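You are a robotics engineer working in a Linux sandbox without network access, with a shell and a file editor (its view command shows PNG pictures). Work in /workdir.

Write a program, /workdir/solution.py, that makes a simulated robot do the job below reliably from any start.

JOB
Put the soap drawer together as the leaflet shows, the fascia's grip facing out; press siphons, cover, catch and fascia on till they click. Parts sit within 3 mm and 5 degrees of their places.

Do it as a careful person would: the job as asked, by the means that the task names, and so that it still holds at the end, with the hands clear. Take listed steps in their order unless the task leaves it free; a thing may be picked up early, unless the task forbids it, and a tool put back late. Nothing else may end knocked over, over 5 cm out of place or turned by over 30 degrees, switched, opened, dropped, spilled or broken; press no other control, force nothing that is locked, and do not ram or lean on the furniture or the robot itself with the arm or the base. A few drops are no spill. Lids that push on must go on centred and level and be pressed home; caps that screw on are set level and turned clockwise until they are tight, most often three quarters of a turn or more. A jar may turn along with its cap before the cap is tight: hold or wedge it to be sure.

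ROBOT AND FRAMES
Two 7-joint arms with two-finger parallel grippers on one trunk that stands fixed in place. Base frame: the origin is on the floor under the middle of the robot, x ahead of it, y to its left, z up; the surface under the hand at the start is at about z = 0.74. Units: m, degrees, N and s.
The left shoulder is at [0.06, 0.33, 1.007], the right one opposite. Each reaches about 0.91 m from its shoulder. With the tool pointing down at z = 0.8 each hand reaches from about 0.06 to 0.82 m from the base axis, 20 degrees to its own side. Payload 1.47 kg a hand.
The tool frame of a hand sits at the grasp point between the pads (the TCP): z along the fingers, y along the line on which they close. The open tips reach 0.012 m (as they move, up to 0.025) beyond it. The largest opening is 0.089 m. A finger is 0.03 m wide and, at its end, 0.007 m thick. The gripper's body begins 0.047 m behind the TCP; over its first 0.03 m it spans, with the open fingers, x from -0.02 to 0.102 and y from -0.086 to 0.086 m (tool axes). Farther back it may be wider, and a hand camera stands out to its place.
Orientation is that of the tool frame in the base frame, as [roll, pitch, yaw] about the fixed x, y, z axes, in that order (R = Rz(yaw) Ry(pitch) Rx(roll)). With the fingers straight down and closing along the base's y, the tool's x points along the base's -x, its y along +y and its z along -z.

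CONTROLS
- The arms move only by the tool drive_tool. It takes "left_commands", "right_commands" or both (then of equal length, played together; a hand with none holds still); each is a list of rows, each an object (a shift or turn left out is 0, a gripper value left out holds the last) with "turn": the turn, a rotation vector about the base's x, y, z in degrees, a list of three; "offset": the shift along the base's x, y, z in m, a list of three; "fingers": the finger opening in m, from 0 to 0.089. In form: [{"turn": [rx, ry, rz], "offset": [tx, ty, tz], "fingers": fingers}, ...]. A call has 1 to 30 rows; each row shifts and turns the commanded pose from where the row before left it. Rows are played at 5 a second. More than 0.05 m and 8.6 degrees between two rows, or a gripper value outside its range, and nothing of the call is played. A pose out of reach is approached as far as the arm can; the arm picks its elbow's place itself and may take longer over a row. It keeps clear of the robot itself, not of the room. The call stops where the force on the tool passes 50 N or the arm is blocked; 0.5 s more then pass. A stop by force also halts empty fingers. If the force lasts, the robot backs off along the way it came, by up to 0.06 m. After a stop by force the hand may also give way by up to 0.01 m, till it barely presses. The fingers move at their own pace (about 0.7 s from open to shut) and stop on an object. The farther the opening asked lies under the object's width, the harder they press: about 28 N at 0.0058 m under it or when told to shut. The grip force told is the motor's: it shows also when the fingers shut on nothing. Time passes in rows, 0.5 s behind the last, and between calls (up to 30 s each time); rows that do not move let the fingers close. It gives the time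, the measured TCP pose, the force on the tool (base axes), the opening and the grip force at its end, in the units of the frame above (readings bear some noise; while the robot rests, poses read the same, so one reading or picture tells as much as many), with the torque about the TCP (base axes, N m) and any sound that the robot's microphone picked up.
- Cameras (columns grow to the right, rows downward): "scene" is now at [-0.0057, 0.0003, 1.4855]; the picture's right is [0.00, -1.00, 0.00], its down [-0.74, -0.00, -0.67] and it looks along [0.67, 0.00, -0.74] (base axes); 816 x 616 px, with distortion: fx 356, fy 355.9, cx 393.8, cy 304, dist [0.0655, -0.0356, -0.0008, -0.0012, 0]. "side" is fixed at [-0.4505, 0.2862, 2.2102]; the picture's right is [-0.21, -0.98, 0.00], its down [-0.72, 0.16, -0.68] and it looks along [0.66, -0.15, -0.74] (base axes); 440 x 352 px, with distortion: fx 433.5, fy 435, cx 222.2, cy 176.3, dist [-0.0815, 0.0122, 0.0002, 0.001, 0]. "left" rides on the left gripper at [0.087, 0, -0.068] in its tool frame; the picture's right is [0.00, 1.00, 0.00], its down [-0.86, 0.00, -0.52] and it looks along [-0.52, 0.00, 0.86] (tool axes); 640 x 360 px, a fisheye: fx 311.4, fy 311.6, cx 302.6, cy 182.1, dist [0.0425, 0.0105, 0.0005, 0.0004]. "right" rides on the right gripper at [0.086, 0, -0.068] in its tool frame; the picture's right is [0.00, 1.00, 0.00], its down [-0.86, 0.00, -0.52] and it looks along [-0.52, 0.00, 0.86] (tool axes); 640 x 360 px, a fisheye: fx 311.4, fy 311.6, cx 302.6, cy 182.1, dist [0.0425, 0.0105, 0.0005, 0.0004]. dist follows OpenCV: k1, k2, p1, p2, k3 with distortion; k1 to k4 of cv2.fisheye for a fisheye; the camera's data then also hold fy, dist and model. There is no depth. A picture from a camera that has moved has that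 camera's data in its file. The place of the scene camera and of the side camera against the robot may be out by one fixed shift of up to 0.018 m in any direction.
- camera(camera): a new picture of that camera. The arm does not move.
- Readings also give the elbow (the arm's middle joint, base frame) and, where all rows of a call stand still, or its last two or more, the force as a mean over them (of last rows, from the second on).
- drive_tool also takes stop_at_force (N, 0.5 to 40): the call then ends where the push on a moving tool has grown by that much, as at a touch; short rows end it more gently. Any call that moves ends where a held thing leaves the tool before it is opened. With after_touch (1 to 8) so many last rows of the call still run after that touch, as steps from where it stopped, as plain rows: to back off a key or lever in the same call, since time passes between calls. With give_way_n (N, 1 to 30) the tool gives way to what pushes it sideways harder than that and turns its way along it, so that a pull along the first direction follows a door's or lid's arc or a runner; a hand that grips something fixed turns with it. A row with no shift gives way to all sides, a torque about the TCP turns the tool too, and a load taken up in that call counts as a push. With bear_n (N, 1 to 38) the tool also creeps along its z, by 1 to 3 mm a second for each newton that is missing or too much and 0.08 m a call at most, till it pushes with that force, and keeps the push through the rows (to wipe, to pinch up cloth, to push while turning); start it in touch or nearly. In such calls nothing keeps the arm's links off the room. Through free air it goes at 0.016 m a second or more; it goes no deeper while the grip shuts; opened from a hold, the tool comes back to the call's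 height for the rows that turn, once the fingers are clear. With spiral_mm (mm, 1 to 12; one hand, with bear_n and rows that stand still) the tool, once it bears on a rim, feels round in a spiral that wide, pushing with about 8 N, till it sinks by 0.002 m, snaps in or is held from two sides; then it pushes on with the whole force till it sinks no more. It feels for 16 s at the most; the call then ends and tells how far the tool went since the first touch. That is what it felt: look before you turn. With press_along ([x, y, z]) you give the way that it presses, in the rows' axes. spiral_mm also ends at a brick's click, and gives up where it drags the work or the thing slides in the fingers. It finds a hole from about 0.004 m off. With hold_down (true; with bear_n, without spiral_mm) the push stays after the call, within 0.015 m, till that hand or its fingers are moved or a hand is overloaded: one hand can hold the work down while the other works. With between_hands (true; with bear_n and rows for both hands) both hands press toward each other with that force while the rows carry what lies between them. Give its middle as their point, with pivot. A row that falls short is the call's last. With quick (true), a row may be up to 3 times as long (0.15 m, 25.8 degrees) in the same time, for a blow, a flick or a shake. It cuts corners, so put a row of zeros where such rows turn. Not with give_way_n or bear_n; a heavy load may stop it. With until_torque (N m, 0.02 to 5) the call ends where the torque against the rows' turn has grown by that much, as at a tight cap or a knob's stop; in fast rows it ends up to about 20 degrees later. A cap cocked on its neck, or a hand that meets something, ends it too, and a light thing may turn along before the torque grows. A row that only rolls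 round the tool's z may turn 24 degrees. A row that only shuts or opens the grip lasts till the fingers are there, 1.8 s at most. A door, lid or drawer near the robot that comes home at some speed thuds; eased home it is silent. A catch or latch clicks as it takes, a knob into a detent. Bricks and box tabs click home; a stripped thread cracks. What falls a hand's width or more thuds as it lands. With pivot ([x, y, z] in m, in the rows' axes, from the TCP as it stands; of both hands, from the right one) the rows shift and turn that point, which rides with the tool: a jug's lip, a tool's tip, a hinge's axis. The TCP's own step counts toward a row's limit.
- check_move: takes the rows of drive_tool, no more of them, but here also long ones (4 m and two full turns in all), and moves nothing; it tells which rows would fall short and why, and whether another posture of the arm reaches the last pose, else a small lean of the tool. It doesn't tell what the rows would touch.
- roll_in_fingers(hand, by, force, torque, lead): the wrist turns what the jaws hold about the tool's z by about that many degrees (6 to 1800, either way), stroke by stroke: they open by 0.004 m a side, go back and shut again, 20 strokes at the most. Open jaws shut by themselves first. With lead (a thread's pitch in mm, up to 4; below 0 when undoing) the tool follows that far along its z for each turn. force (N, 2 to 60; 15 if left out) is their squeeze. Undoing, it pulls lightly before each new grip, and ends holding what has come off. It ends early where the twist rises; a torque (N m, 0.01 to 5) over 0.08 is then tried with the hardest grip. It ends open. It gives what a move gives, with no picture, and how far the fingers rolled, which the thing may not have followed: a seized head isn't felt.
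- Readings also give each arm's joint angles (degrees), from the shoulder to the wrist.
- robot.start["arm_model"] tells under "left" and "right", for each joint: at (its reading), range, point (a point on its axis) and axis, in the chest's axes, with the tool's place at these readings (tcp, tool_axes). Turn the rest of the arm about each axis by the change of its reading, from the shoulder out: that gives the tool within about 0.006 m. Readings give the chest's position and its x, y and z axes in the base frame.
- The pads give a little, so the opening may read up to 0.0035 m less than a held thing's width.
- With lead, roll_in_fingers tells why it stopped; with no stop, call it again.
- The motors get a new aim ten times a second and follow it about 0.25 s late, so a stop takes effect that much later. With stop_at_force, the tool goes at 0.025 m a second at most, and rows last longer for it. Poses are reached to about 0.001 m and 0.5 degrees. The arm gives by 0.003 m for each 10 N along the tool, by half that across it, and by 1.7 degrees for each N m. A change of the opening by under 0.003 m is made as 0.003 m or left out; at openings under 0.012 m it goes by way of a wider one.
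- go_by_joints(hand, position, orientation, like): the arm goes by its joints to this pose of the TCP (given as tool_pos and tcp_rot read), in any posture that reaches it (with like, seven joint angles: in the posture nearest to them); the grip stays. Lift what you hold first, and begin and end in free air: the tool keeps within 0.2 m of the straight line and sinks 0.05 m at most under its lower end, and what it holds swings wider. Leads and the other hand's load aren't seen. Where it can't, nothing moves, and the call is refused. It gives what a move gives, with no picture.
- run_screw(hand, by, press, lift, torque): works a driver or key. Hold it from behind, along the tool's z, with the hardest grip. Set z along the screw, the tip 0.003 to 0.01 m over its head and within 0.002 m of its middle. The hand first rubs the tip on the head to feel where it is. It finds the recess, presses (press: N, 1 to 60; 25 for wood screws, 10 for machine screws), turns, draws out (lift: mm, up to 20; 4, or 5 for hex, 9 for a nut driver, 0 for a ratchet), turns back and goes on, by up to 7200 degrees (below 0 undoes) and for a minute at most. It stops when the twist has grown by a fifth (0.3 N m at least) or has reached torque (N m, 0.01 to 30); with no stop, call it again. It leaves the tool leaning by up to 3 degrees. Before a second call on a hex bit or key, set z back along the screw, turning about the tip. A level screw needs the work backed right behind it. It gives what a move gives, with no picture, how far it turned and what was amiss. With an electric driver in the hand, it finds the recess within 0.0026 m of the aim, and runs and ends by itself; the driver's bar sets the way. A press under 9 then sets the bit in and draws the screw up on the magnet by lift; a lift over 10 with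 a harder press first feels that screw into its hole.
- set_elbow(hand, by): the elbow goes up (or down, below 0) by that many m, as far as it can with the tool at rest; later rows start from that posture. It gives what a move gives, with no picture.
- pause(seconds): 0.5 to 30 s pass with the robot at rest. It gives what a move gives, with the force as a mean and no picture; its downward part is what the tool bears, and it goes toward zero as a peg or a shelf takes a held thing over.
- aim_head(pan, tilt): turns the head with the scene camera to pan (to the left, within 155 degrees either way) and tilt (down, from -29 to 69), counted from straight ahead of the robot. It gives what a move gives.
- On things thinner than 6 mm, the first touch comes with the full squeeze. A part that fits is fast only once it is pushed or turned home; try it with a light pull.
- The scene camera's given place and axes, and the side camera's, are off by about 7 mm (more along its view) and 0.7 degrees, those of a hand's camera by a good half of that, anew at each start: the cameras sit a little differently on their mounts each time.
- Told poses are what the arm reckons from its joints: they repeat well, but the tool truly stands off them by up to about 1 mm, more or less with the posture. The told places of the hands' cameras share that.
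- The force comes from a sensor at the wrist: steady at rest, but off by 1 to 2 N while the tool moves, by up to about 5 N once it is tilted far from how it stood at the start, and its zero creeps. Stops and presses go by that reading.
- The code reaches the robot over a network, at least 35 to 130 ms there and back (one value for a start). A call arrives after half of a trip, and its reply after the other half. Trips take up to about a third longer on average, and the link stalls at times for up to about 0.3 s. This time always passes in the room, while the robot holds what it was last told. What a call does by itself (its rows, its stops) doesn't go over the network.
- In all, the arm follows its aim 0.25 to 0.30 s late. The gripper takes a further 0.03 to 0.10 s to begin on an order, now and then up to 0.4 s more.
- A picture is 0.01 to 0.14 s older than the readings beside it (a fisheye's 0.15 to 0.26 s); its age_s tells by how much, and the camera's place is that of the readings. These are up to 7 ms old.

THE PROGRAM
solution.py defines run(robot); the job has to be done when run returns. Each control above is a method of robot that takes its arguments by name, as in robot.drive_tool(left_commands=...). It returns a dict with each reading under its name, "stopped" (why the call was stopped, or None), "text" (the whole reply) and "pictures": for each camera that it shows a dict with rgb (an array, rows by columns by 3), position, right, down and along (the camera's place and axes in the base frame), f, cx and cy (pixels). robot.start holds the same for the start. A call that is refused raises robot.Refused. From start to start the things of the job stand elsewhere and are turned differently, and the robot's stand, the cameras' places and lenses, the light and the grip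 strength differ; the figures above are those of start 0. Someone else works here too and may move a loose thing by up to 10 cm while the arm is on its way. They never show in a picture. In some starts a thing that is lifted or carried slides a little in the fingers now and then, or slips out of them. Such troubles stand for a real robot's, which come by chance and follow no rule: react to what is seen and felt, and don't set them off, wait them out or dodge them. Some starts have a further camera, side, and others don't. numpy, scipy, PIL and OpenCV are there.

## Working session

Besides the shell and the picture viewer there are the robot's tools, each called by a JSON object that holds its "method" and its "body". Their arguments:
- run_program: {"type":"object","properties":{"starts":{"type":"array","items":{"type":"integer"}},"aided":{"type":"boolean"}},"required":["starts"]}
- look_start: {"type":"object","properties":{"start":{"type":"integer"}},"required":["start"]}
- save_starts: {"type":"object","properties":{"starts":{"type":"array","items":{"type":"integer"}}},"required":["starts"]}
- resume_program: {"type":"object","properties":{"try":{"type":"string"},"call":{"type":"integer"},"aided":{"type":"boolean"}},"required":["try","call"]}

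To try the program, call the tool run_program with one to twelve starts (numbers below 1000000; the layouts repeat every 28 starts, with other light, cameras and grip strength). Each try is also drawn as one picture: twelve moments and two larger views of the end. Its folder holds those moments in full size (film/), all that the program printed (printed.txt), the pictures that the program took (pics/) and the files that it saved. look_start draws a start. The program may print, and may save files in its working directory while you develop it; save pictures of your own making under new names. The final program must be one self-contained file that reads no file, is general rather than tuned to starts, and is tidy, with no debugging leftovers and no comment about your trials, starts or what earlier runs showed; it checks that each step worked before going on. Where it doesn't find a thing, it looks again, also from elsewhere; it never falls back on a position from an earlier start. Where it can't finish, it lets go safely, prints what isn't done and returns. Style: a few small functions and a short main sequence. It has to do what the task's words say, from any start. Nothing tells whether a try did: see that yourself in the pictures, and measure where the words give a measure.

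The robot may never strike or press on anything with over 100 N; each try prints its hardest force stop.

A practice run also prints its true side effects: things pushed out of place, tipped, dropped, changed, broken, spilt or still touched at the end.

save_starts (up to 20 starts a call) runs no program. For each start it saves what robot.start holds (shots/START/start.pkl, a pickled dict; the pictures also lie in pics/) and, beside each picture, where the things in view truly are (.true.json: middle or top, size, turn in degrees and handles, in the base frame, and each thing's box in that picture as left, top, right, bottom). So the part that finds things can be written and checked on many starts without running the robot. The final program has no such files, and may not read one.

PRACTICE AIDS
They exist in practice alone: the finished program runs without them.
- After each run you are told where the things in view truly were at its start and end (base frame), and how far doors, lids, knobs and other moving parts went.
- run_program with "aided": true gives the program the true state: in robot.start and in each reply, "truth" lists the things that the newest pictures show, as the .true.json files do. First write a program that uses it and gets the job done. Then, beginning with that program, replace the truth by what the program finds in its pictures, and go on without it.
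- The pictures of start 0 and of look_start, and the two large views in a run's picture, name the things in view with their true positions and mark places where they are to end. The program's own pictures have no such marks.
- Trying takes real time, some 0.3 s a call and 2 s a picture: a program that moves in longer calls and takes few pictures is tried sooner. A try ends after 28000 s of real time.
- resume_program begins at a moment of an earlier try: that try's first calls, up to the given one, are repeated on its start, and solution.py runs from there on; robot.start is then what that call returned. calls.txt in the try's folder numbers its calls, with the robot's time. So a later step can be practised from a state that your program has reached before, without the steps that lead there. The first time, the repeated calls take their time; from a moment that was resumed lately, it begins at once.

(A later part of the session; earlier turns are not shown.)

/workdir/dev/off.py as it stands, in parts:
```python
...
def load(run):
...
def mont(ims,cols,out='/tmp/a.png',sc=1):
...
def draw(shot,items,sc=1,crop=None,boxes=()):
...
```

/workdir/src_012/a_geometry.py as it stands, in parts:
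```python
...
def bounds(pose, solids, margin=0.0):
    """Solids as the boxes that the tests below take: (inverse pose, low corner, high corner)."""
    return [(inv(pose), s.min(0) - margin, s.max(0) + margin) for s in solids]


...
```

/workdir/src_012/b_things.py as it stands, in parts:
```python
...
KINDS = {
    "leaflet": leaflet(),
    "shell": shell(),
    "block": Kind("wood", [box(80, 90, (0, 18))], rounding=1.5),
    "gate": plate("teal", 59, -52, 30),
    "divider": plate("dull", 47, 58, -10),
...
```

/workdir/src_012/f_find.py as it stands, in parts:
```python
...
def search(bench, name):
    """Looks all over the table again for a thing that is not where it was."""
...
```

View /workdir/runs/012_start58/film.png

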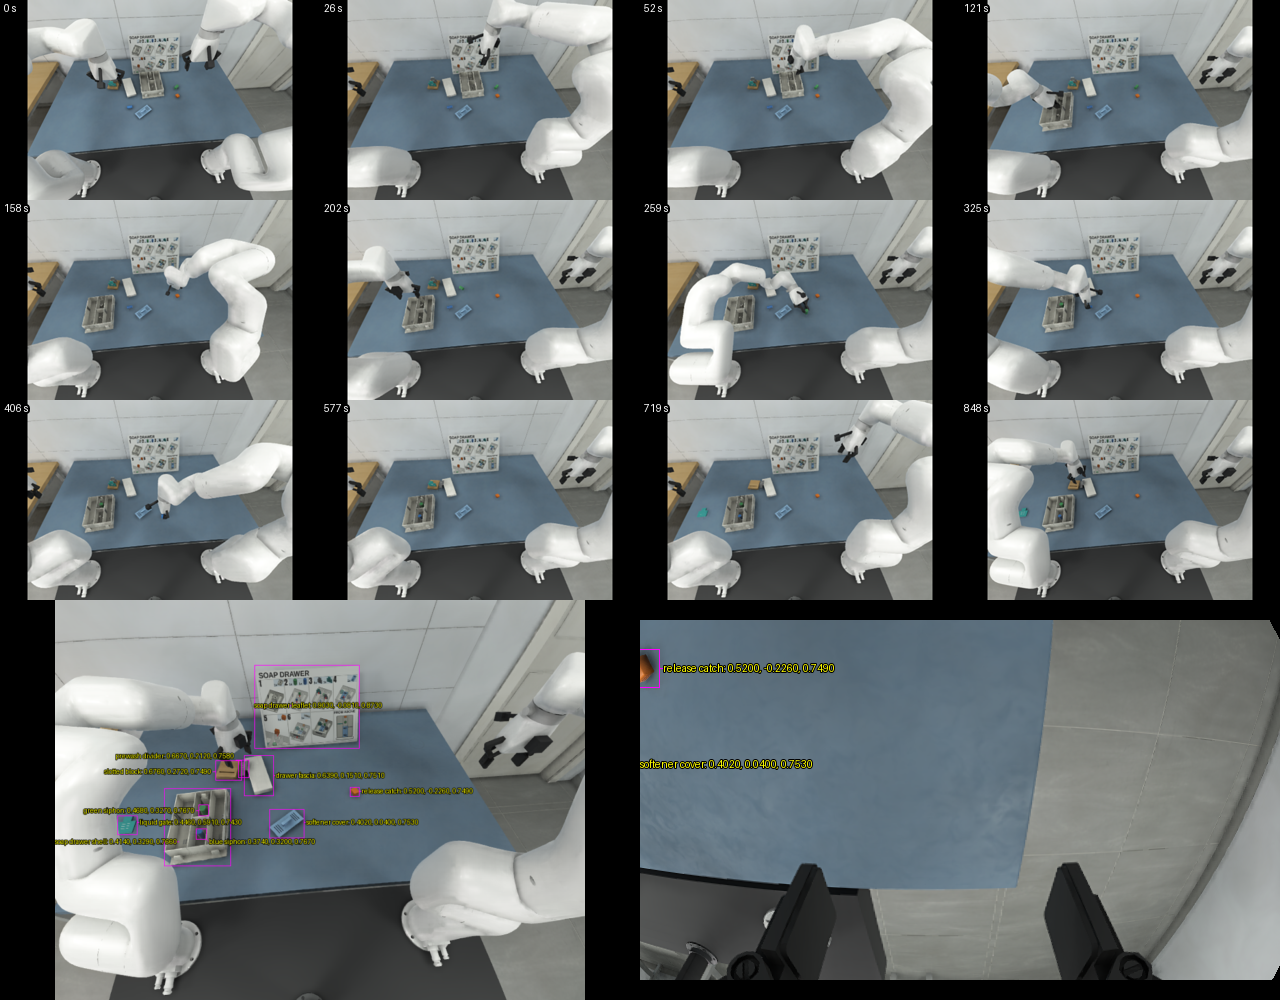

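```bash
cd /workdir; cat dev/mont.py; python3 dev/mont.py runs/012_start58 "[37,38,43,44,46,56]" 2; grep -n -A42 "INSERT cover" runs/012_start57/log.txt | cut -c1-200 | head -60; grep -n -B12 -A25 "50 N\|passes\|force on the tool" runs/012_start77/log.txt | cut -c1-200 | head -60
```

```text
import sys,pickle,cv2,numpy as np
def mont(ims,cols,out,sc=1):
    ims=[cv2.resize(i,None,fx=sc,fy=sc,interpolation=cv2.INTER_CUBIC) if sc!=1 else i for i in ims]
    h=max(i.shape[0] for i in ims); w=max(i.shape[1] for i in ims)
    rows=-(-len(ims)//cols)
    M=np.zeros((h*rows,w*cols,3),np.uint8)
    for k,i in enumerate(ims):
        M[k//cols*h:k//cols*h+i.shape[0],k%cols*w:k%cols*w+i.shape[1]]=i
    cv2.imwrite(out,M)
if __name__=='__main__':
    L=pickle.load(open(sys.argv[1]+'/log.pkl','rb'))
    if len(sys.argv)==2:
        print([(i,l['tag']) for i,l in enumerate(L)]); sys.exit()
    idx=eval(sys.argv[2]); cols=int(sys.argv[3]); sc=float(sys.argv[4]) if len(sys.argv)>4 else 1
    crop=eval(sys.argv[5]) if len(sys.argv)>5 else None
    ims=[]
    for i in idx:
        im=L[i]['pic']['rgb'][...,::-1].copy()
        if crop: im=im[crop[1]:crop[3],crop[0]:crop[2]]
        im=cv2.resize(im,None,fx=sc,fy=sc,interpolation=cv2.INTER_CUBIC)
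        cv2.putText(im,f"{i} {L[i]['tag']}",(4,14),0,0.5,(0,255,255),1); ims.append(im)
    mont(ims,cols,'/tmp/a.png')
102:[491|c288|p44] INSERT cover r c0.4 lean 0>0 w12 g0.0 at(377,-71)
103-[495|c292|p45]   see cover s0.60 e0.0 up1 (575.9 -220.3) y62 sure true(574 -219 13 y-118 t0)
104-[507|c300|p46]   hold cover w12.0 s 0.78 d [-0.1 -0.4 -0.1] [0.2 0.5 0.1] est(376 -71 74 t1) true(374 -70 74 y-120 t0)
105-[507|c300|p46]   refit line_up s0.69 [-2.2  1.2  0.2] [-0.1 -0.   0.1]
106-[510|c302|p46]   touch 7N True z 91.3 from goal [0.8 1.1 8.4] 
107-[513|c307|p47]   hold cover w12.0 s 0.79 d [ 0.4 -0.1  0. ] [0.2 0.6 0.1] est(374 -69 74 t0) true(373 -68 74 y-120 t1)
108-[513|c307|p47]   refit line_up s0.73 [-0.3  0.3  0.2] [ 0.1 -0.1 -0.1]
109-[516|c309|p47]   touch 7N True z 90.9 from goal [ 2.2 -0.8  7.7] 
110-[520|c314|p48]   hold cover w12.0 s 0.79 d [-0.1 -0.2  0.3] [0.2 0.7 0. ] est(375 -70 74 t0) true(373 -68 75 y-120 t0)
111-[520|c314|p48]   refit line_up s0.74 [ 0.3 -0.1 -0.1] [-0.1  0.1  0.1]
112-[523|c317|p48]   touch 5N True z 90.8 from goal [-0.5  2.   7.4] 
113-[527|c322|p49]   hold cover w12.0 s 0.77 d [ 0.2 -0.3 -0. ] [0.2 0.7 0. ] est(375 -69 75 t0) true(373 -68 75 y-120 t1)
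114-[527|c322|p49]   refit line_up s0.75 [ 0.  -0.1 -0.1] [-0.  -0.  -0.1]
115-[530|c324|p49]   touch 7N True z 90.5 from goal [0.6 0.6 7.6] 
116-[533|c329|p50]   hold cover w12.0 s 0.79 d [ 0.3 -0.4  0.1] [0.2 0.8 0.1] est(375 -69 74 t0) true(373 -68 74 y-120 t0)
117-[533|c329|p50]   refit line_up s0.72 [-0.1  0.2  0. ] [-0.  0.  0.]
118-[536|c331|p50]   touch 7N True z 90.5 from goal [-0.2 -1.   7.4] 
119-[537|c332|p50] !! Failed: the cover does not go into its seat
120-[546|c336|p50]   touch 3N True z 38.8 left 2.9 
121-[552|c342|p51]   see shell s0.84 e0.0 up1 (425.9 -92.7) y-120 sure true(415 -86 26 y-120 t0)
122-[556|c346|p52]   see cover s0.61 e0.0 up1 (575.1 -220.1) y62 sure true(574 -219 13 y-118 t0)
123:[556|c346|p52] INSERT cover r c0.4 lean 0>0 w12 g0.0 at(377,-71)
124-[560|c350|p53]   see cover s0.61 e0.0 up1 (576.0 -220.8) y62 sure true(574 -219 13 y-118 t0)
125-[572|c358|p54]   hold cover w12.0 s 0.77 d [-0.3 -0.2  0.4] [-0.1  0.2  0.1] est(377 -72 74 t0) true(375 -70 74 y-120 t1)
126-[572|c358|p54]   refit line_up s0.69 [-2.1  1.3  0.3] [ 0.  -0.2 -0. ]
127-[576|c361|p54]   touch 5N True z 90.7 from goal [0.3 0.4 7.2] 
128-[579|c366|p55]   hold cover w12.0 s 0.77 d [-0.2 -0.5  0.3] [0.1 0.7 0.1] est(375 -70 74 t0) true(373 -68 75 y-120 t0)
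129-[579|c366|p55]   refit line_up s0.72 [-0.1  0.  -0.1] [ 0. -0.  0.]
130-[583|c369|p55]   touch 5N True z 90.9 from goal [2.6 0.5 7.6] 
131-[586|c374|p56]   hold cover w12.0 s 0.78 d [-0.1 -0.2  0.2] [0.1 0.8 0.1] est(375 -69 75 t1) true(373 -68 75 y-120 t0)
132-[586|c374|p56]   refit line_up s0.75 [0.1 0.  0.1] [-0.1  0.   0. ]
133-[590|c377|p56]   touch 5N True z 91.1 from goal [-1.   0.8  7.8] 
134-[593|c382|p57]   hold cover w12.0 s 0.80 d [-0.1 -0.1  0.9] [0.2 1.4 0. ] est(375 -69 73 t0) true(373 -68 74 y-120 t0)
135-[593|c382|p57]   refit line_up s0.72 [-0.1  0.2 -0.3] [ 0. -0. -0.]
136-[597|c385|p57]   touch 5N True z 91.0 from goal [1.4 1.6 7.3] 
137-[600|c390|p58]   hold cover w12.0 s 0.79 d [-0.5 -0.1  0.2] [0.3 1.6 0. ] est(375 -69 75 t0) true(373 -68 75 y-120 t0)
138-[600|c390|p58]   refit line_up s0.70 [-0.  -0.   0.2] [-0.  0.  0.]
139-[603|c392|p58]   touch 7N True z 91.3 from goal [-0.7 -0.8  8.1] 
140-[604|c393|p58] !! Failed: the cover does not go into its seat
141-[613|c397|p58]   touch 3N True z 40.3 left 4.4 
142-[619|c403|p59]   see shell s0.85 e0.0 up1 (425.8 -92.5) y-120 sure true(415 -86 26 y-120 t0)
143-[623|c407|p60]   see cover s0.59 e0.0 up1 (574.9 -220.2) y62 sure true(574 -219 13 y-118 t0)
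144:[623|c407|p60] INSERT cover r c0.4 lean 0>0 w12 g0.0 at(377,-71)
145-[627|c411|p61]   see cover s0.52 e0.0 up1 (575.5 -220.5) y62 sure true(574 -219 13 y-118 t0)
146-[638|c419|p62]   hold cover w12.0 s 0.78 d [-0.8 -0.3  0.1] [-0.2  0.5  0.1] est(377 -72 73 t1) true(375 -71 73 y-120 t0)
147-[638|c419|p62]   refit line_up s0.69 [-2.1  1.1 -0.1] [-0.1  0.1  0.1]
148-[642|c422|p62]   touch 5N True z 91.0 from goal [0.6 1.  7.9] 
149-[645|c427|p63]   hold cover w12.0 s 0.80 d [-0.9 -0.2  0.4] [-0.1  1.1  0.1] est(375 -70 74 t1) true(373 -68 74 y-120 t0)
150-[645|c427|p63]   refit line_up s0.68 [-0.5  0.5  0.1] [ 0.  -0.  -0.1]
151-[648|c429|p63]   touch 7N True z 91.5 from goal [ 1.8 -0.5  8. ] 
152-[652|c434|p64]   hold cover w12.0 s 0.79 d [-1.  -0.1  0.3] [-0.1  0.9  0.1] est(374 -69 74 t0) true(372 -68 74 y-120 t1)
153-[652|c434|p64]   refit line_up s0.78 [ 2.8 -1.8 -0. ] [-0.1  0.1  0. ]
154-[654|c436|p64]   touch 7N True z 91.5 from goal [-0.7  1.3  8.1] 
155-[658|c441|p65]   hold cover w12.0 s 0.79 d [-0.9 -0.1  0.3] [0.  1.1 0. ] est(378 -70 74 t0) true(375 -69 75 y-120 t1)
156-[658|c441|p65]   refit line_up s0.69 [ 0.  -0.1  0.1] [-0.  0.  0.]
157-[661|c444|p65]   touch 5N True z 90.9 from goal [1.2 1.6 7.5] 
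158-[664|c449|p66]   hold cover w12.0 s 0.80 d [-0.7 -0.4  0.3] [-0.3  1.1  0.1] est(377 -71 74 t0) true(375 -69 74 y-120 t1)
159-[664|c449|p66]   refit line_up s0.66 [-2.3  1.2 -0.1] [ 0.  -0.  -0.1]
160-[667|c451|p66]   touch 7N True z 90.8 from goal [-1.2 -0.8  7.5] 
161-[668|c452|p66] !! Failed: the cover does not go into its seat
32-[197|c104|p17]   hold green siphon w24.0 s 0.72 d [ 0.4 -0.7 -0.5] [0.3 0.2 0.1] est(500 170 80 t1) true(499 170 80 y-115 t1)
33-[197|c104|p17]   refit line_up s0.90 [-0.  -0.1  0.1] [0.2 0.  0. ]
34-[203|c107|p17]   touch 5N True z 55.5 from goal [-0.1 -0.4  0.4] 
35-[205|c108|p17]   touch 14N True z 55.4 from goal [ 0.4 -0.7  0.3] 
36-[208|c109|p17]   touch 24N False z 55.1 from goal [ 1.3 -1.2  0. ] 
37-[211|c110|p17]   touch 34N False z 46.4 from goal [ 2.4 -2.5 -8.7] 
38-[215|c114|p18] DONE green siphon DOUBT true(501 168 28 y-107 t0) true(554 162 26 y90 t0)
39-[220|c118|p19]   see shell s0.85 e0.0 up1 (543.0 162.0) y89 sure true(554 162 26 y90 t0)
40-[220|c118|p19]   refit sits s0.46 [-0.4 -1.3  0.3] [-0.7 -0.2 -0. ]
41-[220|c118|p19] SITS green siphon True true(501 168 28 y-107 t0) true(554 162 26 y90 t0)
42-[226|c121|p19]   touch 4N True z 70.7 from goal [ 2.5 -1.3 15.6] 
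43-[229|c122|p19]   touch 25N False z 70.5 from goal [ 4.  -2.5 15.4] 
44:[233|c123|p19]     left drive_tool stopped: stopped in row 16 (left hand): the force on the tool passed its limit at 50 N (the readings are from after the ['heard: snap']
45-[233|c123|p19]   touch 40N True z 69.9 from goal [ 9.4 -3.7 14.8] SNAP
46-[235|c124|p19] TOP PRESS True
47-[242|c128|p20]   see blue siphon s0.90 e0.0 up0 (563.4 361.4) y-157 sure true(563 361 10 y113 t90)
48-[242|c128|p20] MOVE blue siphon l c2.7 lean 28>62 w20 g0.7 at(470,-30)
49-[252|c132|p21]   see blue siphon s0.86 e0.0 up0 (563.3 362.6) y-157 sure true(563 361 10 y113 t90)
50-[260|c137|p21] !! Failed: the blue siphon slipped out of the fingers (558.6 373.1 151.0 | 153.9 10.6 -110.9) (420.1 -590.1 239.6 | -179.7 0.1 0.2)
51-[264|c141|p22]   see shell s0.90 e0.0 up1 (549.2 159.3) y90 sure true(560 159 26 y90 t0)
52-[268|c145|p23]   see blue siphon s0.82 e0.0 up0 | s0.72 e0.0 up0 (538.7 449.7) y-163  true(538 449 10 y17 t90)
53-[276|c149|p24]   see blue siphon s0.74 e0.0 up0 (538.7 448.7) y18 sure true(538 449 10 y17 t90)
54-[276|c149|p24] MOVE blue siphon l c2.2 lean 28>62 w20 g0.7 at(530,450)
55-[285|c153|p25]   see blue siphon s0.78 e0.0 up0 (539.0 447.3) y18 sure true(538 449 10 y17 t90)
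56-[301|c161|p25]   touch 3N True z 32.8 left 5.8 SNAP
57-[308|c167|p26]   see blue siphon s0.83 e0.0 up1 (530.8 447.7) y166 sure true(530 448 18 y-55 t0)
58-[308|c167|p26] INSERT blue siphon l c0.2 lean 0>0 w20 g0.0 at(601,165)
59-[312|c171|p27]   see blue siphon s0.80 e0.0 up1 (530.6 448.0) y167 sure true(530 448 18 y-55 t0)
60-[324|c179|p28]   hold blue siphon w19.5 s 0.57 d [ 0.4 -1.1 -0.3] [0.4 0.2 0.1] est(602 165 79 t1) true(601 164 80 y-45 t0)
61-[324|c179|p28]   refit line_up s0.80 [0.2 0.2 0.3] [ 0.1 -0.1 -0. ]
62-[327|c181|p28]   touch 7N True z 83.4 from goal [ 0.9 -0.3 27.8] 
63-[331|c186|p29]   hold blue siphon w19.5 s 0.62 d [ 0.4 -1.  -0.7] [0.4 0.2 0.1] est(601 165 79 t0) true(600 164 80 y-45 t1)
64-[331|c186|p29]   refit line_up s0.82 [ 0.1 -0.1  0.1] [ 0.  0. -0.]
65-[337|c189|p29]   touch 5N True z 55.1 from goal [ 0.6  1.5 -0.2] 
66-[339|c190|p29]   touch 14N False z 54.8 from goal [ 1.6  1.3 -0.5] 
67-[342|c191|p29]     left drive_tool stopped: None ['heard: snap']
68-[342|c191|p29]   touch 24N False z 53.4 from goal [ 3.7  0.6 -1.9] SNAP
69-[346|c195|p30] DONE blue siphon  true(604 165 27 y-45 t0) true(564 159 26 y90 t0)
--
104-[452|c274|p44]   touch 24N False z 86.1 from goal [ 3.2 -1.2 -1.2] SNAP
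105-[457|c278|p45] DONE cover  true(609 164 57 y91 t0) true(567 158 26 y90 t0)
106-[467|c284|p46]   see catch s0.90 e0.9 up0 (582.9 -153.3) y60 sure true(585 -154 9 y60 t90)
107-[467|c284|p46] MOVE catch r c2.6 lean 28>62 w24 g0.7 at(470,-60)
108-[478|c288|p47]   see catch s0.84 e0.0 up0 (584.1 -153.7) y61 sure true(585 -154 9 y60 t90)
109-[498|c297|p47]   touch 3N True z 28.3 left 3.6 
110-[513|c305|p48]   see catch s0.89 e0.0 up1 (471.6 -59.5) y-150 sure true(471 -59 13 y-150 t0)
111-[513|c305|p48] INSERT catch l c0.5 lean 0>0 w24 g0.0 at(456,165)
112-[518|c309|p49]   see catch s0.88 e0.0 up1 (471.7 -59.6) y-151 sure true(471 -59 13 y-150 t0)
113-[531|c317|p50]   hold catch w24.0 s 0.70 d [0.3 0.2 0.7] [-0.3  0.1  0.6] est(458 166 74 t0) true(457 166 75 y-90 t0)
114-[531|c317|p50]   refit line_up s0.91 [ 4.8 -1.7 -0.3] [-0.1 -0.   0.2]
115-[536|c320|p50]   touch 5N True z 80.4 from goal [-0.3 -0.2  0.2] 
116:[538|c321|p50]     left drive_tool stopped: stopped in row 7 (left hand): the force on the tool changed by as much as was asked; the commanded pose now li ['heard: snap']
117-[538|c321|p50]   touch 14N True z 79.3 from goal [ 0.3 -0.3 -0.9] SNAP
118-[542|c325|p51] DONE catch  true(461 163 51 y-89 t0) true(568 158 26 y90 t0)
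119-[548|c329|p52]   see fascia s0.95 e0.0 up0 (847.8 323.3) y79 sure true(847 324 11 y80 t87)
120-[548|c329|p52] DRAG fascia left (810.8 280.7 48.0 | 178.2 24.9 -85.8) [  1.7 200. ] [-168.3  201.5]
121-[561|c333|p52]   touch 4N True z 46.6 left 8.6 SNAP
122-[576|c340|p53]   see fascia s0.95 e0.1 up0 (703.2 510.0) y59 sure true(703 510 11 y59 t87)
123-[576|c340|p53] HAND l c1.9 lean 3>35 w72 g1.2 at(540,-80) / r c1.7 lean 0>0 w22 g0.0 at(350,-30)
124-[587|c344|p54]   see fascia s0.92 e0.0 up0 (703.5 510.3) y59 sure true(703 510 11 y59 t87)
```

View /tmp/a.png

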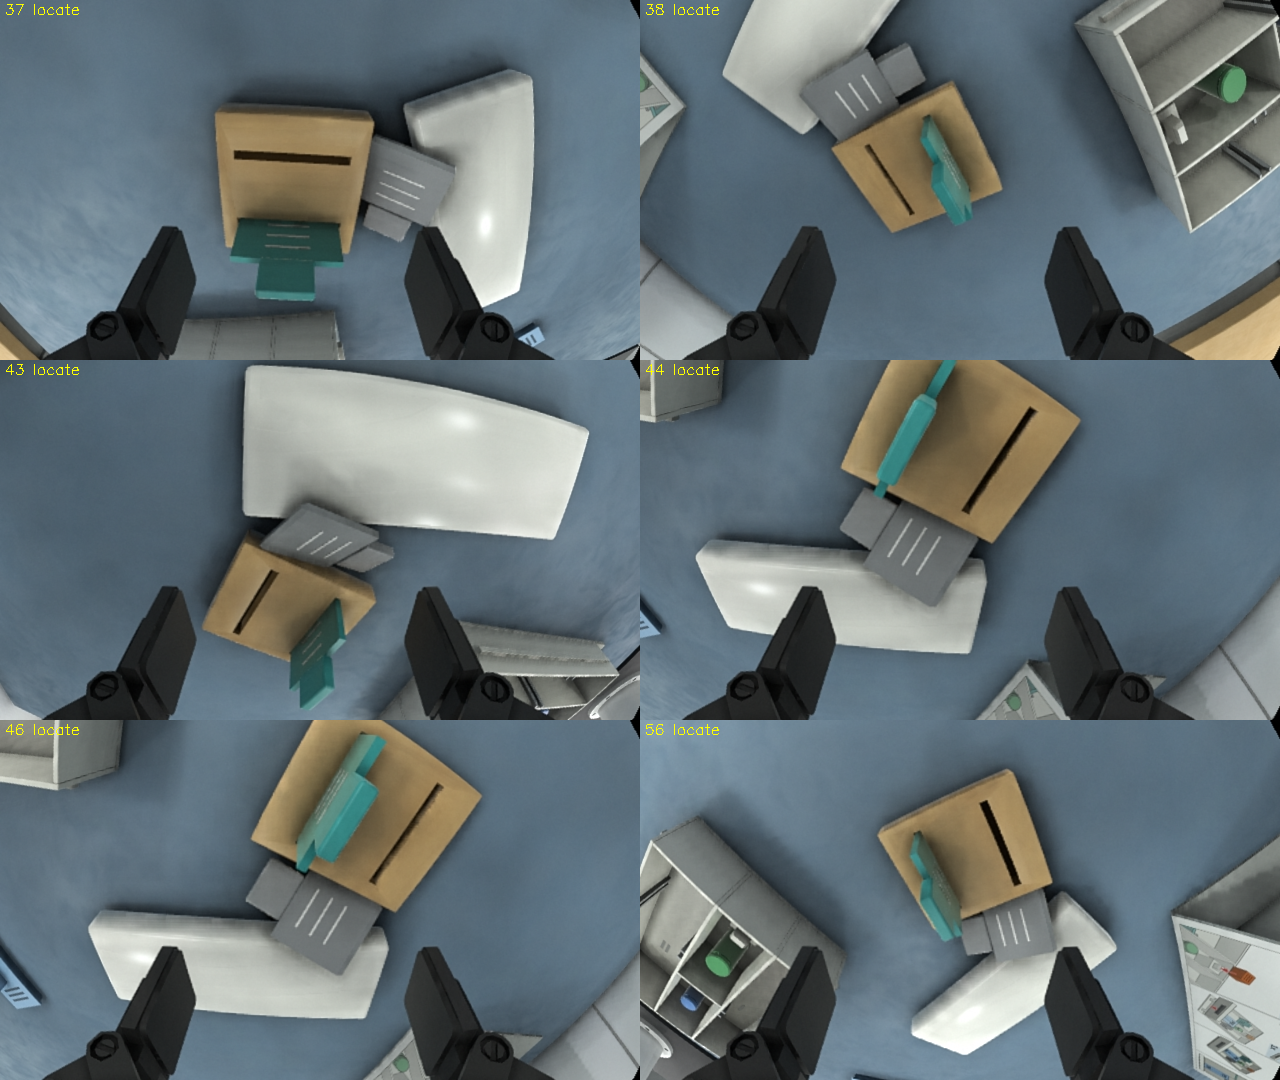

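```bash
cd /workdir; for d in runs/012_*; do echo "== $d $(grep END $d/log.txt)"; grep -E "Failed|SITS|TOP PRESS|swing|cannot|CRASH|DRAG" $d/log.txt | cut -c1-130 | head -8; done; echo; for d in runs/012_*; do awk -v d=${d#*start} '/INSERT/{n=$0; sub(/.*INSERT /,"",n); sub(/ [lr] c.*/,"",n); k=0} /refit line_up/{k++} /DONE/{printf "%s:%d ", substr(n,1,3), k} END{print "  <",d}' $d/log.txt; done
```

```text
== runs/012_start56 [728|c415|p61] END real 2066 cpu 101
[ 64|c41|p7]   swing right [ 36.2 -14.  -67.1 119.9 -14.1  66.6 -24.6]
[352|c205|p31] SITS divider True true(493 120 38 y-88 t0) true(496 61 26 y92 t0)
[406|c240|p37] SITS gate True true(455 8 38 y-88 t0) true(495 61 26 y92 t0)
[500|c288|p44] !! Failed: the catch slipped out of the fingers (420.4 590.4 240.2 | -179.9 -0.1 0.0) (511.4 -140.2 50.0 | -121.5 -
[614|c350|p53] DRAG fascia left (827.7 338.9 48.0 | -179.7 25.0 89.3) [0. 0.] [-129.8    6.5]
== runs/012_start57 [1088|c746|p105] END real 2981 cpu 111
[ 62|c41|p7]   swing right [ 38.1 -15.1 -68.6 119.9 -15.2  66.8 -23.5]
[420|c244|p36] SITS divider True true(387 -137 38 y-120 t0) true(415 -86 26 y-120 t0)
[487|c284|p43] SITS gate True true(477 -61 38 y60 t0) true(415 -86 26 y-120 t0)
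[537|c332|p50] !! Failed: the cover does not go into its seat
[604|c393|p58] !! Failed: the cover does not go into its seat
[668|c452|p66] !! Failed: the cover does not go into its seat
[731|c510|p74] !! Failed: the cover does not go into its seat
[793|c567|p82] !! Failed: the cover does not go into its seat
== runs/012_start58 [848|c492|p89] END real 2225 cpu 176
[ 20|c14|p1]   swing right [ 34.3 -13.4 -65.5 120.2 -13.5  66.2 -25. ]
[199|c111|p17] !! Failed: the green siphon slipped out of the fingers (522.7 -23.3 136.8 | 179.9 0.0 39.6) (420.6 -589.7 240.1 | -
[466|c251|p35] !! Failed: the divider slipped out of the fingers (686.3 269.8 163.7 | 179.8 0.3 8.5) (420.2 -589.5 240.6 | -179.9 
[535|c291|p44] !! Failed: there is no way to take the divider
[617|c337|p54] !! Failed: the divider is not where it was
[645|c357|p58] !! Failed: the divider does not sit in the fingers as it should
[650|c359|p58] !! Failed: the left hand finds no clear way
[734|c404|p67] !! Failed: there is no way to take the divider
== runs/012_start60 [780|c457|p66] END real 2204 cpu 93
[445|c260|p38] SITS divider True true(470 -11 38 y153 t0) true(522 -36 26 y153 t0)
[496|c291|p43] SITS gate True true(550 -97 38 y153 t0) true(523 -36 26 y153 t0)
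[573|c341|p51] !! Failed: the catch slipped out of the fingers (419.5 589.8 240.1 | -179.8 0.1 -0.2) (560.0 -269.7 62.8 | -180.0 -
== runs/012_start61 [630|c369|p53] END real 1834 cpu 75
[ 62|c41|p7]   swing right [ 34.2 -13.3 -65.6 120.3 -13.1  65.8 -25.4]
[285|c158|p24] SITS blue siphon True true(603 18 28 y105 t0) true(566 1 26 y107 t0)
[300|c164|p24] TOP PRESS True
[351|c196|p29] SITS divider True true(549 57 38 y107 t0) true(568 2 26 y107 t0)
[392|c225|p34] SITS gate True true(543 -61 38 y-73 t0) true(568 2 26 y107 t0)
== runs/012_start63 [700|c389|p57] END real 1963 cpu 88
[372|c206|p31] SITS divider True true(410 -92 38 y-110 t0) true(429 -36 26 y-110 t0)
[443|c246|p38] SITS gate True true(486 -2 38 y-110 t0) true(429 -37 26 y-110 t0)
[576|c323|p49] DRAG fascia left (801.8 150.2 48.0 | 176.8 24.8 97.5) [0. 0.] [-88.6  15.7]
== runs/012_start65 [675|c378|p57] END real 1896 cpu 86
[351|c197|p31] SITS divider True true(573 26 38 y-89 t0) true(571 83 26 y-89 t0)
[414|c234|p38] SITS gate True true(613 136 38 y-89 t0) true(571 83 26 y-89 t0)
[544|c310|p49] DRAG fascia left (769.2 169.0 48.0 | 172.3 23.9 108.5) [22.4 97.5] [-26.4 108.6]
== runs/012_start67 [615|c350|p53] END real 1754 cpu 70
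[327|c177|p28] SITS divider True true(576 -52 38 y2 t0) true(517 -55 26 y2 t0)
[402|c220|p35] SITS gate True true(464 -15 38 y2 t0) true(517 -55 26 y2 t0)
== runs/012_start70 [687|c402|p59] END real 1953 cpu 94
[  6|c2|p-1]   swing right [ 45.3 -22.1 -72.8 119.7 -22.9  69.  -17.7]
[362|c207|p32] SITS divider True true(537 342 38 y-119 t0) true(564 394 26 y-119 t0)
[404|c238|p38] SITS gate True true(625 419 38 y-119 t0) true(564 394 26 y-119 t0)
== runs/012_start73 [682|c409|p60] END real 2031 cpu 90
[  3|c3|p-1]   swing right [ -41.    15.6   53.3  102.4  -13.4   68.6 -163.8]
[134|c78|p13]   swing left [ 34.4 -14.3 -65.6 120.6 -14.   65.8 -24.7]
[367|c221|p33] SITS divider True true(518 109 38 y-115 t0) true(495 56 26 y65 t0)
[431|c260|p40] SITS gate True true(436 27 38 y-115 t0) true(495 56 26 y65 t0)
[566|c344|p52] DRAG fascia left (865.8 282.6 48.0 | 178.4 25.0 93.7) [0. 0.] [-169.1   17.6]
== runs/012_start77 [680|c399|p60] END real 2031 cpu 91
[220|c118|p19] SITS green siphon True true(501 168 28 y-107 t0) true(554 162 26 y90 t0)
[235|c124|p19] TOP PRESS True
[260|c137|p21] !! Failed: the blue siphon slipped out of the fingers (558.6 373.1 151.0 | 153.9 10.6 -110.9) (420.1 -590.1 239.6 |
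[388|c226|p36] SITS divider True true(561 217 38 y-90 t0) true(563 159 26 y90 t0)
[421|c253|p41] SITS gate True true(521 107 38 y-90 t1) true(563 159 26 y90 t0)
[548|c329|p52] DRAG fascia left (810.8 280.7 48.0 | 178.2 24.9 -85.8) [  1.7 200. ] [-168.3  201.5]
== runs/012_start80 [693|c395|p57] END real 2039 cpu 91
[120|c62|p12] !! Failed: the shell is not where it was
[378|c210|p32] SITS divider True true(479 -10 38 y103 t0) true(494 -66 26 y103 t0)
[419|c239|p37] SITS gate True true(465 -127 38 y103 t0) true(494 -66 26 y104 t0)
[551|c318|p48] DRAG fascia left (866.8 182.3 44.6 | 170.1 38.9 105.6) [0. 0.] [-88.9  13.7]
[569|c327|p49] DRAG fascia left (797.0 193.2 48.0 | 174.3 24.4 103.6) [ 30.4 197.7] [-137.6  223.5]

gre:1 blu:1 div:1 gat:1 cov:1 cat:1 fas:1   < 56
gre:3 blu:2 div:1 gat:1 cov:2 cat:1 fas:1   < 57
gre:1 blu:1   < 58
gre:5 blu:3 div:1 gat:1 cov:2 cat:1 fas:1   < 60
gre:1 blu:1 div:1 gat:1 cov:2 cat:1 fas:1   < 61
gre:1 blu:1 div:1 gat:1 cov:1 cat:1 fas:1   < 63
gre:1 blu:1 div:1 gat:1 cov:1 cat:1 fas:1   < 65
gre:1 blu:1 div:1 gat:1 cov:1 cat:1 fas:1   < 67
gre:1 blu:2 div:1 gat:1 cov:2 cat:1 fas:1   < 70
gre:1 blu:1 div:1 gat:1 cov:2 cat:1 fas:1   < 73
gre:1 blu:2 div:1 gat:1 cov:1 cat:1 fas:1   < 77
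gre:1 blu:1 div:1 gat:1 cov:1 cat:1 fas:1   < 80
```

```bash
cd /workdir/dev; cat > /tmp/t.py <<'EOF'
exec(open('/workdir/dev/off.py').read())
S=load('012_start57')
ims=[]
for i in (46,):
    s=S[i]; L=s.log; name,hold=L['held']
    shell=L['poses']['shell']
    boxes=bounds(s.tool@hold,KINDS[name].solids,2)
    ims.append(draw(s,[(KINDS['shell'],shell)],2,boxes=boxes))
    ims.append(draw(s,[(KINDS[name],s.tool@hold)],2))
mont(ims,1)
EOF
python3 - < /tmp/t.py
```

```text
(no output)
```

View /tmp/a.png

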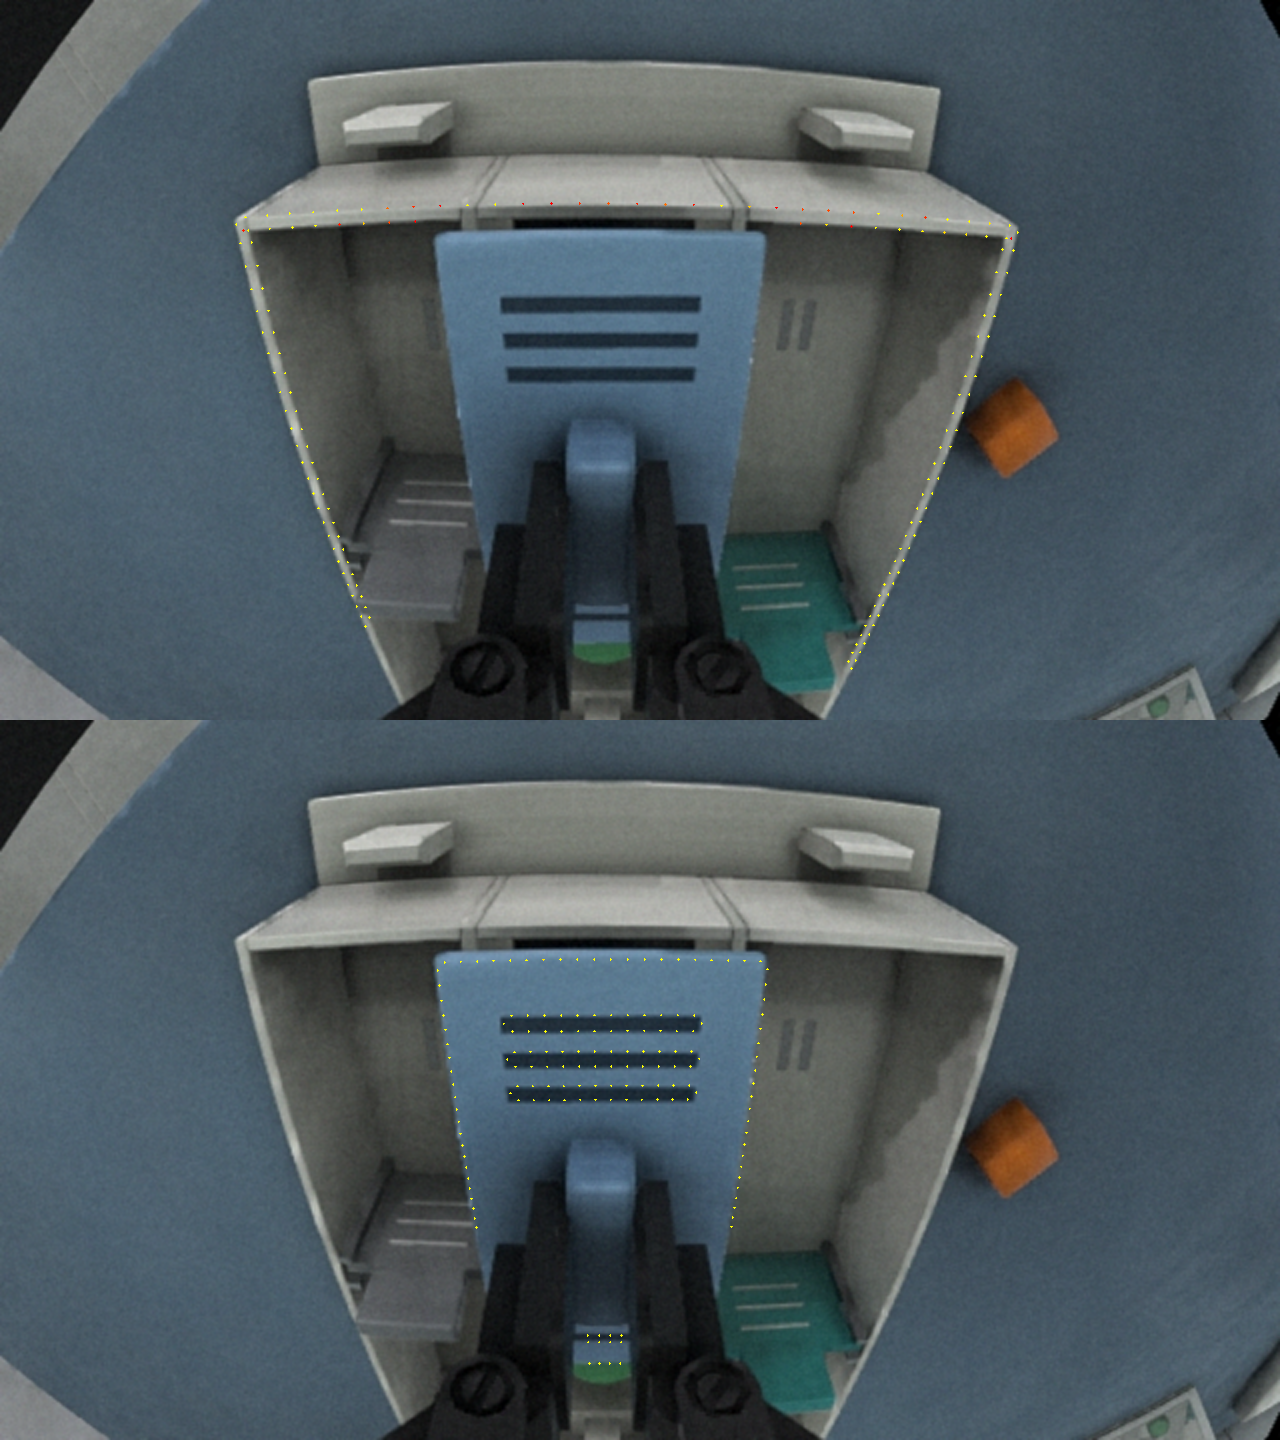

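```bash
cd /workdir; python3 - <<'EOF'
import pickle
L=pickle.load(open('runs/012_start60/log.pkl','rb'))
print(L[20]['truth'][:2])
EOF
for s in 60 57 70 61 73; do echo == $s; awk '/INSERT (green|blue|cover)/{p=1} p&&/INSERT|hold|refit|touch [57]N|DONE/{print} /DONE/{p=0}' runs/012_start$s/log.txt | sed 's/^\[[^]]*\] *//' | cut -c1-150 | awk '/INSERT/{buf=""; n=0} {buf=buf"\n"$0} /refit/{n++} /DONE/{if(n>1 && n<7) print buf}'; done | head -120
```

```text
[{'name': 'soap drawer shell', 'centre': [0.519, -0.039, 0.766], 'size': [0.178, 0.244, 0.052], 'yaw': 153.0, 'tilt': 0, 'foot_top_z': [0.74, 0.792]}, {'name': 'liquid gate', 'centre': [0.578, 0.24, 0.778], 'size': [0.059, 0.007, 0.068], 'yaw': -111.0, 'tilt': 0, 'foot_top_z': [0.744, 0.812]}]
== 60

INSERT green siphon r c0.2 lean 0>0 w24 g0.0 at(488,-83)
hold green siphon w23.5 s 0.65 d [ 0.3  0.3 -0.7] [-0.1  0.1 -0. ] est(487 -84 80 t0) true(486 -84 80 y-72 t0)
refit line_up s0.79 [1.1 0.3 0. ] [ 0.1 -0.1  0. ]
touch 7N True z 83.1 from goal [ 0.2  0.4 28.6] 
hold green siphon w23.5 s 0.59 d [ 0.4  0.4 -0.6] [-0.1  0.2  0.1] est(490 -83 79 t0) true(489 -83 79 y-71 t0)
refit line_up s0.78 [0.1 0.2 0.1] [-0.  0. -0.]
touch 7N True z 83.3 from goal [ 0.6 -0.2 28.5] 
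hold green siphon w23.5 s 0.64 d [ 0.5 -0.1 -0.5] [-0.1  0.2 -0. ] est(488 -84 79 t0) true(488 -84 79 y-72 t1)
refit line_up s0.81 [-0.3 -0.9 -0.1] [-0. -0.  0.]
touch 7N True z 83.5 from goal [-0.7  1.  28.7] 
hold green siphon w23.5 s 0.59 d [ 0.5  0.2 -0.7] [0.1 0.2 0.1] est(489 -83 79 t0) true(489 -84 79 y-72 t0)
refit line_up s0.85 [0.  0.1 0. ] [0. 0. 0.]
touch 7N True z 84.3 from goal [ 1.1  1.4 29.7] 
hold green siphon w23.5 s 0.67 d [ 0.5 -0.2 -0.8] [ 0.3  0.2 -0.1] est(489 -84 79 t0) true(488 -84 79 y-72 t1)
refit line_up s0.76 [0.3 0.2 0.1] [-0. -0.  0.]
touch 5N True z 55.0 from goal [-0.2 -0.7  0.4] 
DONE green siphon  true(490 -83 27 y-72 t0) true(520 -38 26 y153 t0)

INSERT blue siphon r c0.3 lean 0>0 w20 g0.0 at(532,0)
hold blue siphon w19.6 s 0.68 d [ 0.1  0.2 -0.4] [-0.1  0.1 -0.1] est(532 1 80 t0) true(532 1 80 y135 t0)
refit line_up s0.81 [ 1.6  0.  -0.2] [-0.   0.1  0.1]
touch 7N True z 83.9 from goal [ 0.8  0.4 28.9] 
hold blue siphon w19.6 s 0.70 d [ 0.2 -0.1 -0.4] [ 0.1  0.2 -0. ] est(533 0 79 t0) true(533 0 79 y135 t1)
refit line_up s0.81 [ 0.4  0.2 -0.1] [-0.  0. -0.]
touch 7N True z 84.4 from goal [ 1.8 -0.2 29.5] 
hold blue siphon w19.6 s 0.58 d [ 0.3  0.2 -0.4] [ 0.   0.2 -0. ] est(534 -0 79 t0) true(534 -1 79 y136 t2)
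refit line_up s0.82 [ 0.4  0.4 -0. ] [ 0. -0. -0.]
touch 5N True z 56.1 from goal [-1.4  0.6  1.2] 
DONE blue siphon  true(535 2 27 y136 t0) true(522 -36 26 y153 t0)

INSERT cover r c1.1 lean 15>15 w12 g0.4 at(537,4)
hold cover w12.1 s 0.80 d [0.3 0.7 1.3] [-0.3 -0.4 -0.4] est(537 4 72 t1) true(538 6 73 y153 t0)
refit line_up s0.81 [-0.4 -0.1 -0.2] [0.1 0.2 0. ]
touch 5N True z 94.3 from goal [0.5 0.9 7.2] 
hold cover w12.1 s 0.80 d [0.7 1.3 1. ] [-0.4 -0.3 -0.4] est(537 5 75 t0) true(537 6 75 y153 t1)
refit line_up s0.78 [0.6 0.1 0. ] [0. 0. 0.]
touch 5N True z 88.2 from goal [-0.4 -1.1  1.3] 
DONE cover  true(538 6 57 y153 t0) true(524 -34 26 y153 t0)
== 57

INSERT green siphon r c0.3 lean 0>0 w24 g0.0 at(452,-116)
hold green siphon w23.6 s 0.74 d [ 0.  -0.7 -1.1] [-0.  -0.  -0.1] est(453 -117 81 t0) true(453 -116 80 y174 t1)
refit line_up s0.79 [ 0.8 -1.3  0.3] [ 0.   0.1 -0.1]
touch 7N True z 83.5 from goal [ 0.8  0.5 29. ] 
hold green siphon w23.6 s 0.80 d [ 0.3 -0.7 -0.7] [0.  0.1 0. ] est(453 -118 78 t0) true(452 -117 78 y174 t0)
refit line_up s0.83 [ 0.2 -0.1 -0.2] [0.1 0.  0.1]
touch 7N True z 84.4 from goal [ 0.3  1.9 29.7] 
hold green siphon w23.6 s 0.58 d [ 0.7 -0.9 -0.1] [-0.1  0.3  0. ] est(454 -118 78 t0) true(454 -118 79 y175 t5)
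refit line_up s0.79 [ 0.2 -0.   0.1] [-0.1 -0.  -0. ]
touch 5N True z 55.2 from goal [ 0.3 -0.9 -0.3] 
DONE green siphon  true(456 -116 27 y177 t0) true(413 -84 26 y-120 t0)

INSERT blue siphon l c0.2 lean 0>0 w20 g0.0 at(372,-71)
hold blue siphon w20.0 s 0.70 d [0.6 1.  1. ] [ 0.3  0.3 -0. ] est(371 -70 79 t0) true(371 -72 79 y57 t0)
refit line_up s0.85 [ 2.3  2.1 -0.1] [ 0.1 -0.1  0.3]
touch 7N True z 84.1 from goal [ 1.5 -0.4 27.5] 
hold blue siphon w20.0 s 0.70 d [0.5 0.9 0.4] [-0.2  0.2 -0. ] est(375 -70 79 t0) true(375 -71 80 y57 t1)
refit line_up s0.82 [ 0.4 -0.4  0. ] [ 0.  -0.1 -0. ]
touch 5N True z 56.3 from goal [1.3 1.1 0.3] 
DONE blue siphon  true(377 -71 27 y49 t0) true(415 -86 26 y-120 t0)

INSERT cover r c0.4 lean 0>0 w12 g0.0 at(377,-71)
hold cover w12.0 s 0.78 d [-1.  -0.2  1.2] [0.1 0.4 0. ] est(377 -71 73 t1) true(375 -70 74 y-120 t0)
refit line_up s0.67 [-2.2  1.2  0.1] [-0.1 -0.   0.1]
touch 7N True z 91.8 from goal [0.9 0.3 7.6] 
hold cover w12.0 s 0.80 d [-1.1 -0.4  1. ] [-0.   0.6  0.1] est(374 -69 75 t0) true(372 -68 75 y-120 t1)
refit line_up s0.77 [ 2.3 -1.6  0.2] [-0.1 -0.  -0. ]
touch 5N True z 85.1 from goal [ 1.8 -0.2  1. ] 
DONE cover  true(377 -70 57 y-120 t0) true(416 -85 26 y-120 t0)
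== 70

INSERT blue siphon l c0.2 lean 0>0 w20 g0.0 at(522,409)
hold blue siphon w20.0 s 0.52 d [-0.1 -0.6  0.8] [-0.  -0.   0.1] est(521 409 78 t0) true(522 408 79 y-150 t0)
refit line_up s0.80 [3.6 1.3 0.4] [-0.  -0.   0.3]
touch 7N True z 83.9 from goal [ 0.8 -0.4 27.2] 
hold blue siphon w20.0 s 0.53 d [-0.1 -0.5  0. ] [ 0.  -0.   0.1] est(526 410 81 t1) true(526 409 81 y-150 t2)
refit line_up s0.85 [ 0.4 -0.2 -0.3] [-0.  -0.   0.1]
touch 5N True z 55.7 from goal [-1.  -1.5  0.1] 
DONE blue siphon  true(526 408 27 y-150 t0) true(564 394 26 y-119 t0)

INSERT cover l c0.4 lean 0>0 w12 g0.0 at(525,409)
hold cover w11.9 s 0.76 d [ 0.1 -0.6  0.4] [0.1 0.7 0.3] est(525 411 74 t1) true(525 409 75 y-119 t0)
refit line_up s0.88 [-0.2 -0.2 -0.3] [-0.   0.2 -0.1]
touch 7N True z 91.3 from goal [ 0.8 -0.1  7.8] 
hold cover w11.9 s 0.76 d [ 0.4 -0.6  0.2] [0.1 0.9 0.2] est(525 410 74 t0) true(526 409 74 y-119 t1)
refit line_up s0.89 [ 0.1 -0.  -0.1] [-0.  0.  0.]
touch 5N True z 84.3 from goal [-1.3  0.4  1.1] 
DONE cover  true(527 409 57 y-119 t0) true(566 394 26 y-119 t0)
== 61

INSERT cover r c0.6 lean 0>0 w12 g0.0 at(607,19)
hold cover w11.9 s 0.77 d [-0.6 -0.1 -1. ] [0.1 0.6 0.3] est(606 19 75 t1) true(608 19 75 y107 t0)
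refit line_up s0.85 [-1.8  1.5  0.2] [0.1 0.1 0.1]
touch 5N True z 90.3 from goal [0.7 0.3 8. ] 
hold cover w11.9 s 0.78 d [-0.7 -0.4 -0.8] [0.2 0.6 0.3] est(605 20 74 t0) true(607 20 74 y107 t1)
refit line_up s0.85 [0.1 0.  0.1] [ 0.1  0.1 -0. ]
touch 5N True z 83.5 from goal [-1.4  0.4  0.9] 
DONE cover  true(608 21 57 y107 t0) true(570 3 26 y107 t0)
== 73

INSERT cover r c0.5 lean 0>0 w12 g0.0 at(536,45)
hold cover w12.1 s 0.76 d [-0.9  0.9 -0.1] [-0.2 -0.1 -0.1] est(538 45 74 t0) true(536 45 74 y-115 t0)
refit line_up s0.89 [-0.4  0.1  0.2] [ 0.  -0.2 -0. ]
touch 5N True z 90.3 from goal [0.2 1.  7.2] 
hold cover w12.1 s 0.76 d [-1.1  0.9  0.3] [-0.   0.2 -0.1] est(535 45 75 t0) true(533 45 75 y-116 t0)
refit line_up s0.87 [ 0.4 -0.3 -0.1] [-0. -0. -0.]
touch 5N True z 84.0 from goal [ 2.1 -0.4  0.5] 
DONE cover  true(538 45 57 y-115 t0) true(498 57 26 y65 t0)
```

```bash
cd /workdir; python3 - <<'EOF'
import re,glob
tot=0
for d in sorted(glob.glob('runs/0[01]*_start*')):
    try: t=open(d+'/replies.txt').read()
    except: continue
    calls=re.split(r'^#(?=\d)',t,flags=re.M)[1:]
    last=None; n=0; out=[]
    for c in calls:
        head=c.split('\n')[0]; side=head.split()[1]
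        m=re.search(r'clock[^\d]*([\d.]+)',c); 
        if not m: continue
        clk=float(m.group(1))
        g=re.search(side+r'_grip_force[^\d]*([\d.]+)',c); w=re.search(side+r'_width[^\d]*([\d.]+)',c); p=re.search(side+r'_tool_pos[^\[]*\[([^\]]*)\]',c)
        if not(g and w and p): continue
        P=[float(x) for x in p.group(1).split(',')]
        if "left the tool" in c and last:
            out.append('SLIP w%.0f after %.1fs dist %.0f z %.0f'%(last[2]*1000,clk-last[0],1000*((P[0]-last[1][0])**2+(P[1]-last[1][1])**2)**.5,P[2]*1000-740)); last=None
        elif "_commands': 1}" in head and float(g.group(1))>10 and float(w.group(1))>0.0015: last=(clk,P,float(w.group(1))); n+=1
    tot+=n
    if n: print(d[5:],n,*out,sep=' | ')
print(tot)
EOF
grep -m1 -B3 -A22 "left the tool" runs/012_start58/replies.txt | cut -c1-330
```

```text
010_start11 | 18
010_start17 | 21
010_start3 | 12 | SLIP w12 after 6.2s dist 157 z 123
011_start17 | 35
011_start28 | 30
011_start3 | 55
011_start33 | 26
011_start37 | 84
011_start44 | 86
011_start52 | 44
012_start56 | 13
012_start57 | 47
012_start58 | 10
012_start60 | 16
012_start61 | 13
012_start63 | 13
012_start65 | 13
012_start67 | 12
012_start70 | 15
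012_start73 | 15
012_start77 | 13
012_start80 | 13
604
```

```bash
cd /workdir; grep -n "stopped" runs/012_start58/replies.txt | cut -c1-260 | grep -v "as much as was asked" | head; grep -h "slipped" runs/0*/log.txt | wc -l; grep -n -A16 "^#25[01] " runs/012_start58/replies.txt | cut -c1-300; grep -E "^ *25[0-6]" runs/012_start58/calls.txt | cut -c1-200
```

```text
11
3818:#250 left drive_tool {'left_commands': 4}
3819-clock: 463.9
3820-left_tool_pos: [0.6985, 0.2714, 0.8465]
3821-left_tcp_rot: [179.7, -0.1, -9.0]
3822-left_wrist_force: [-0.4, -0.4, 0.1]
3823-left_ft_torque: [0.06, -0.06, 0.0]
3824-left_width: 0.0279
3825-left_grip_force: 28.2
3826-left_joint angles: [12.9, 40.7, -10.7, 79.6, 8.4, 60.4, -8.5]
3827-left_elbow: [0.2871, 0.2879, 1.1949]
3828-right_tool_pos: [0.4202, -0.5895, 0.9806]
3829-right_tcp_rot: [-179.9, -0.1, -0.2]
3830-right_wrist_force: [0.2, 0.2, 1.0]
3831-right_ft_torque: [-0.04, 0.05, -0.03]
3832-right_width: 0.0876
3833-right_grip_force: 0.1
3834-right_joint angles: [-12.2, -5.8, -22.8, 120.7, -2.4, 64.7, -33.7]
250 462.5 s drive_tool
251 463.9 s drive_tool
252 464.0 s check_move
253 465.5 s drive_tool
254 465.8 s check_move
255 468.8 s drive_tool
256 469.9 s pause
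```

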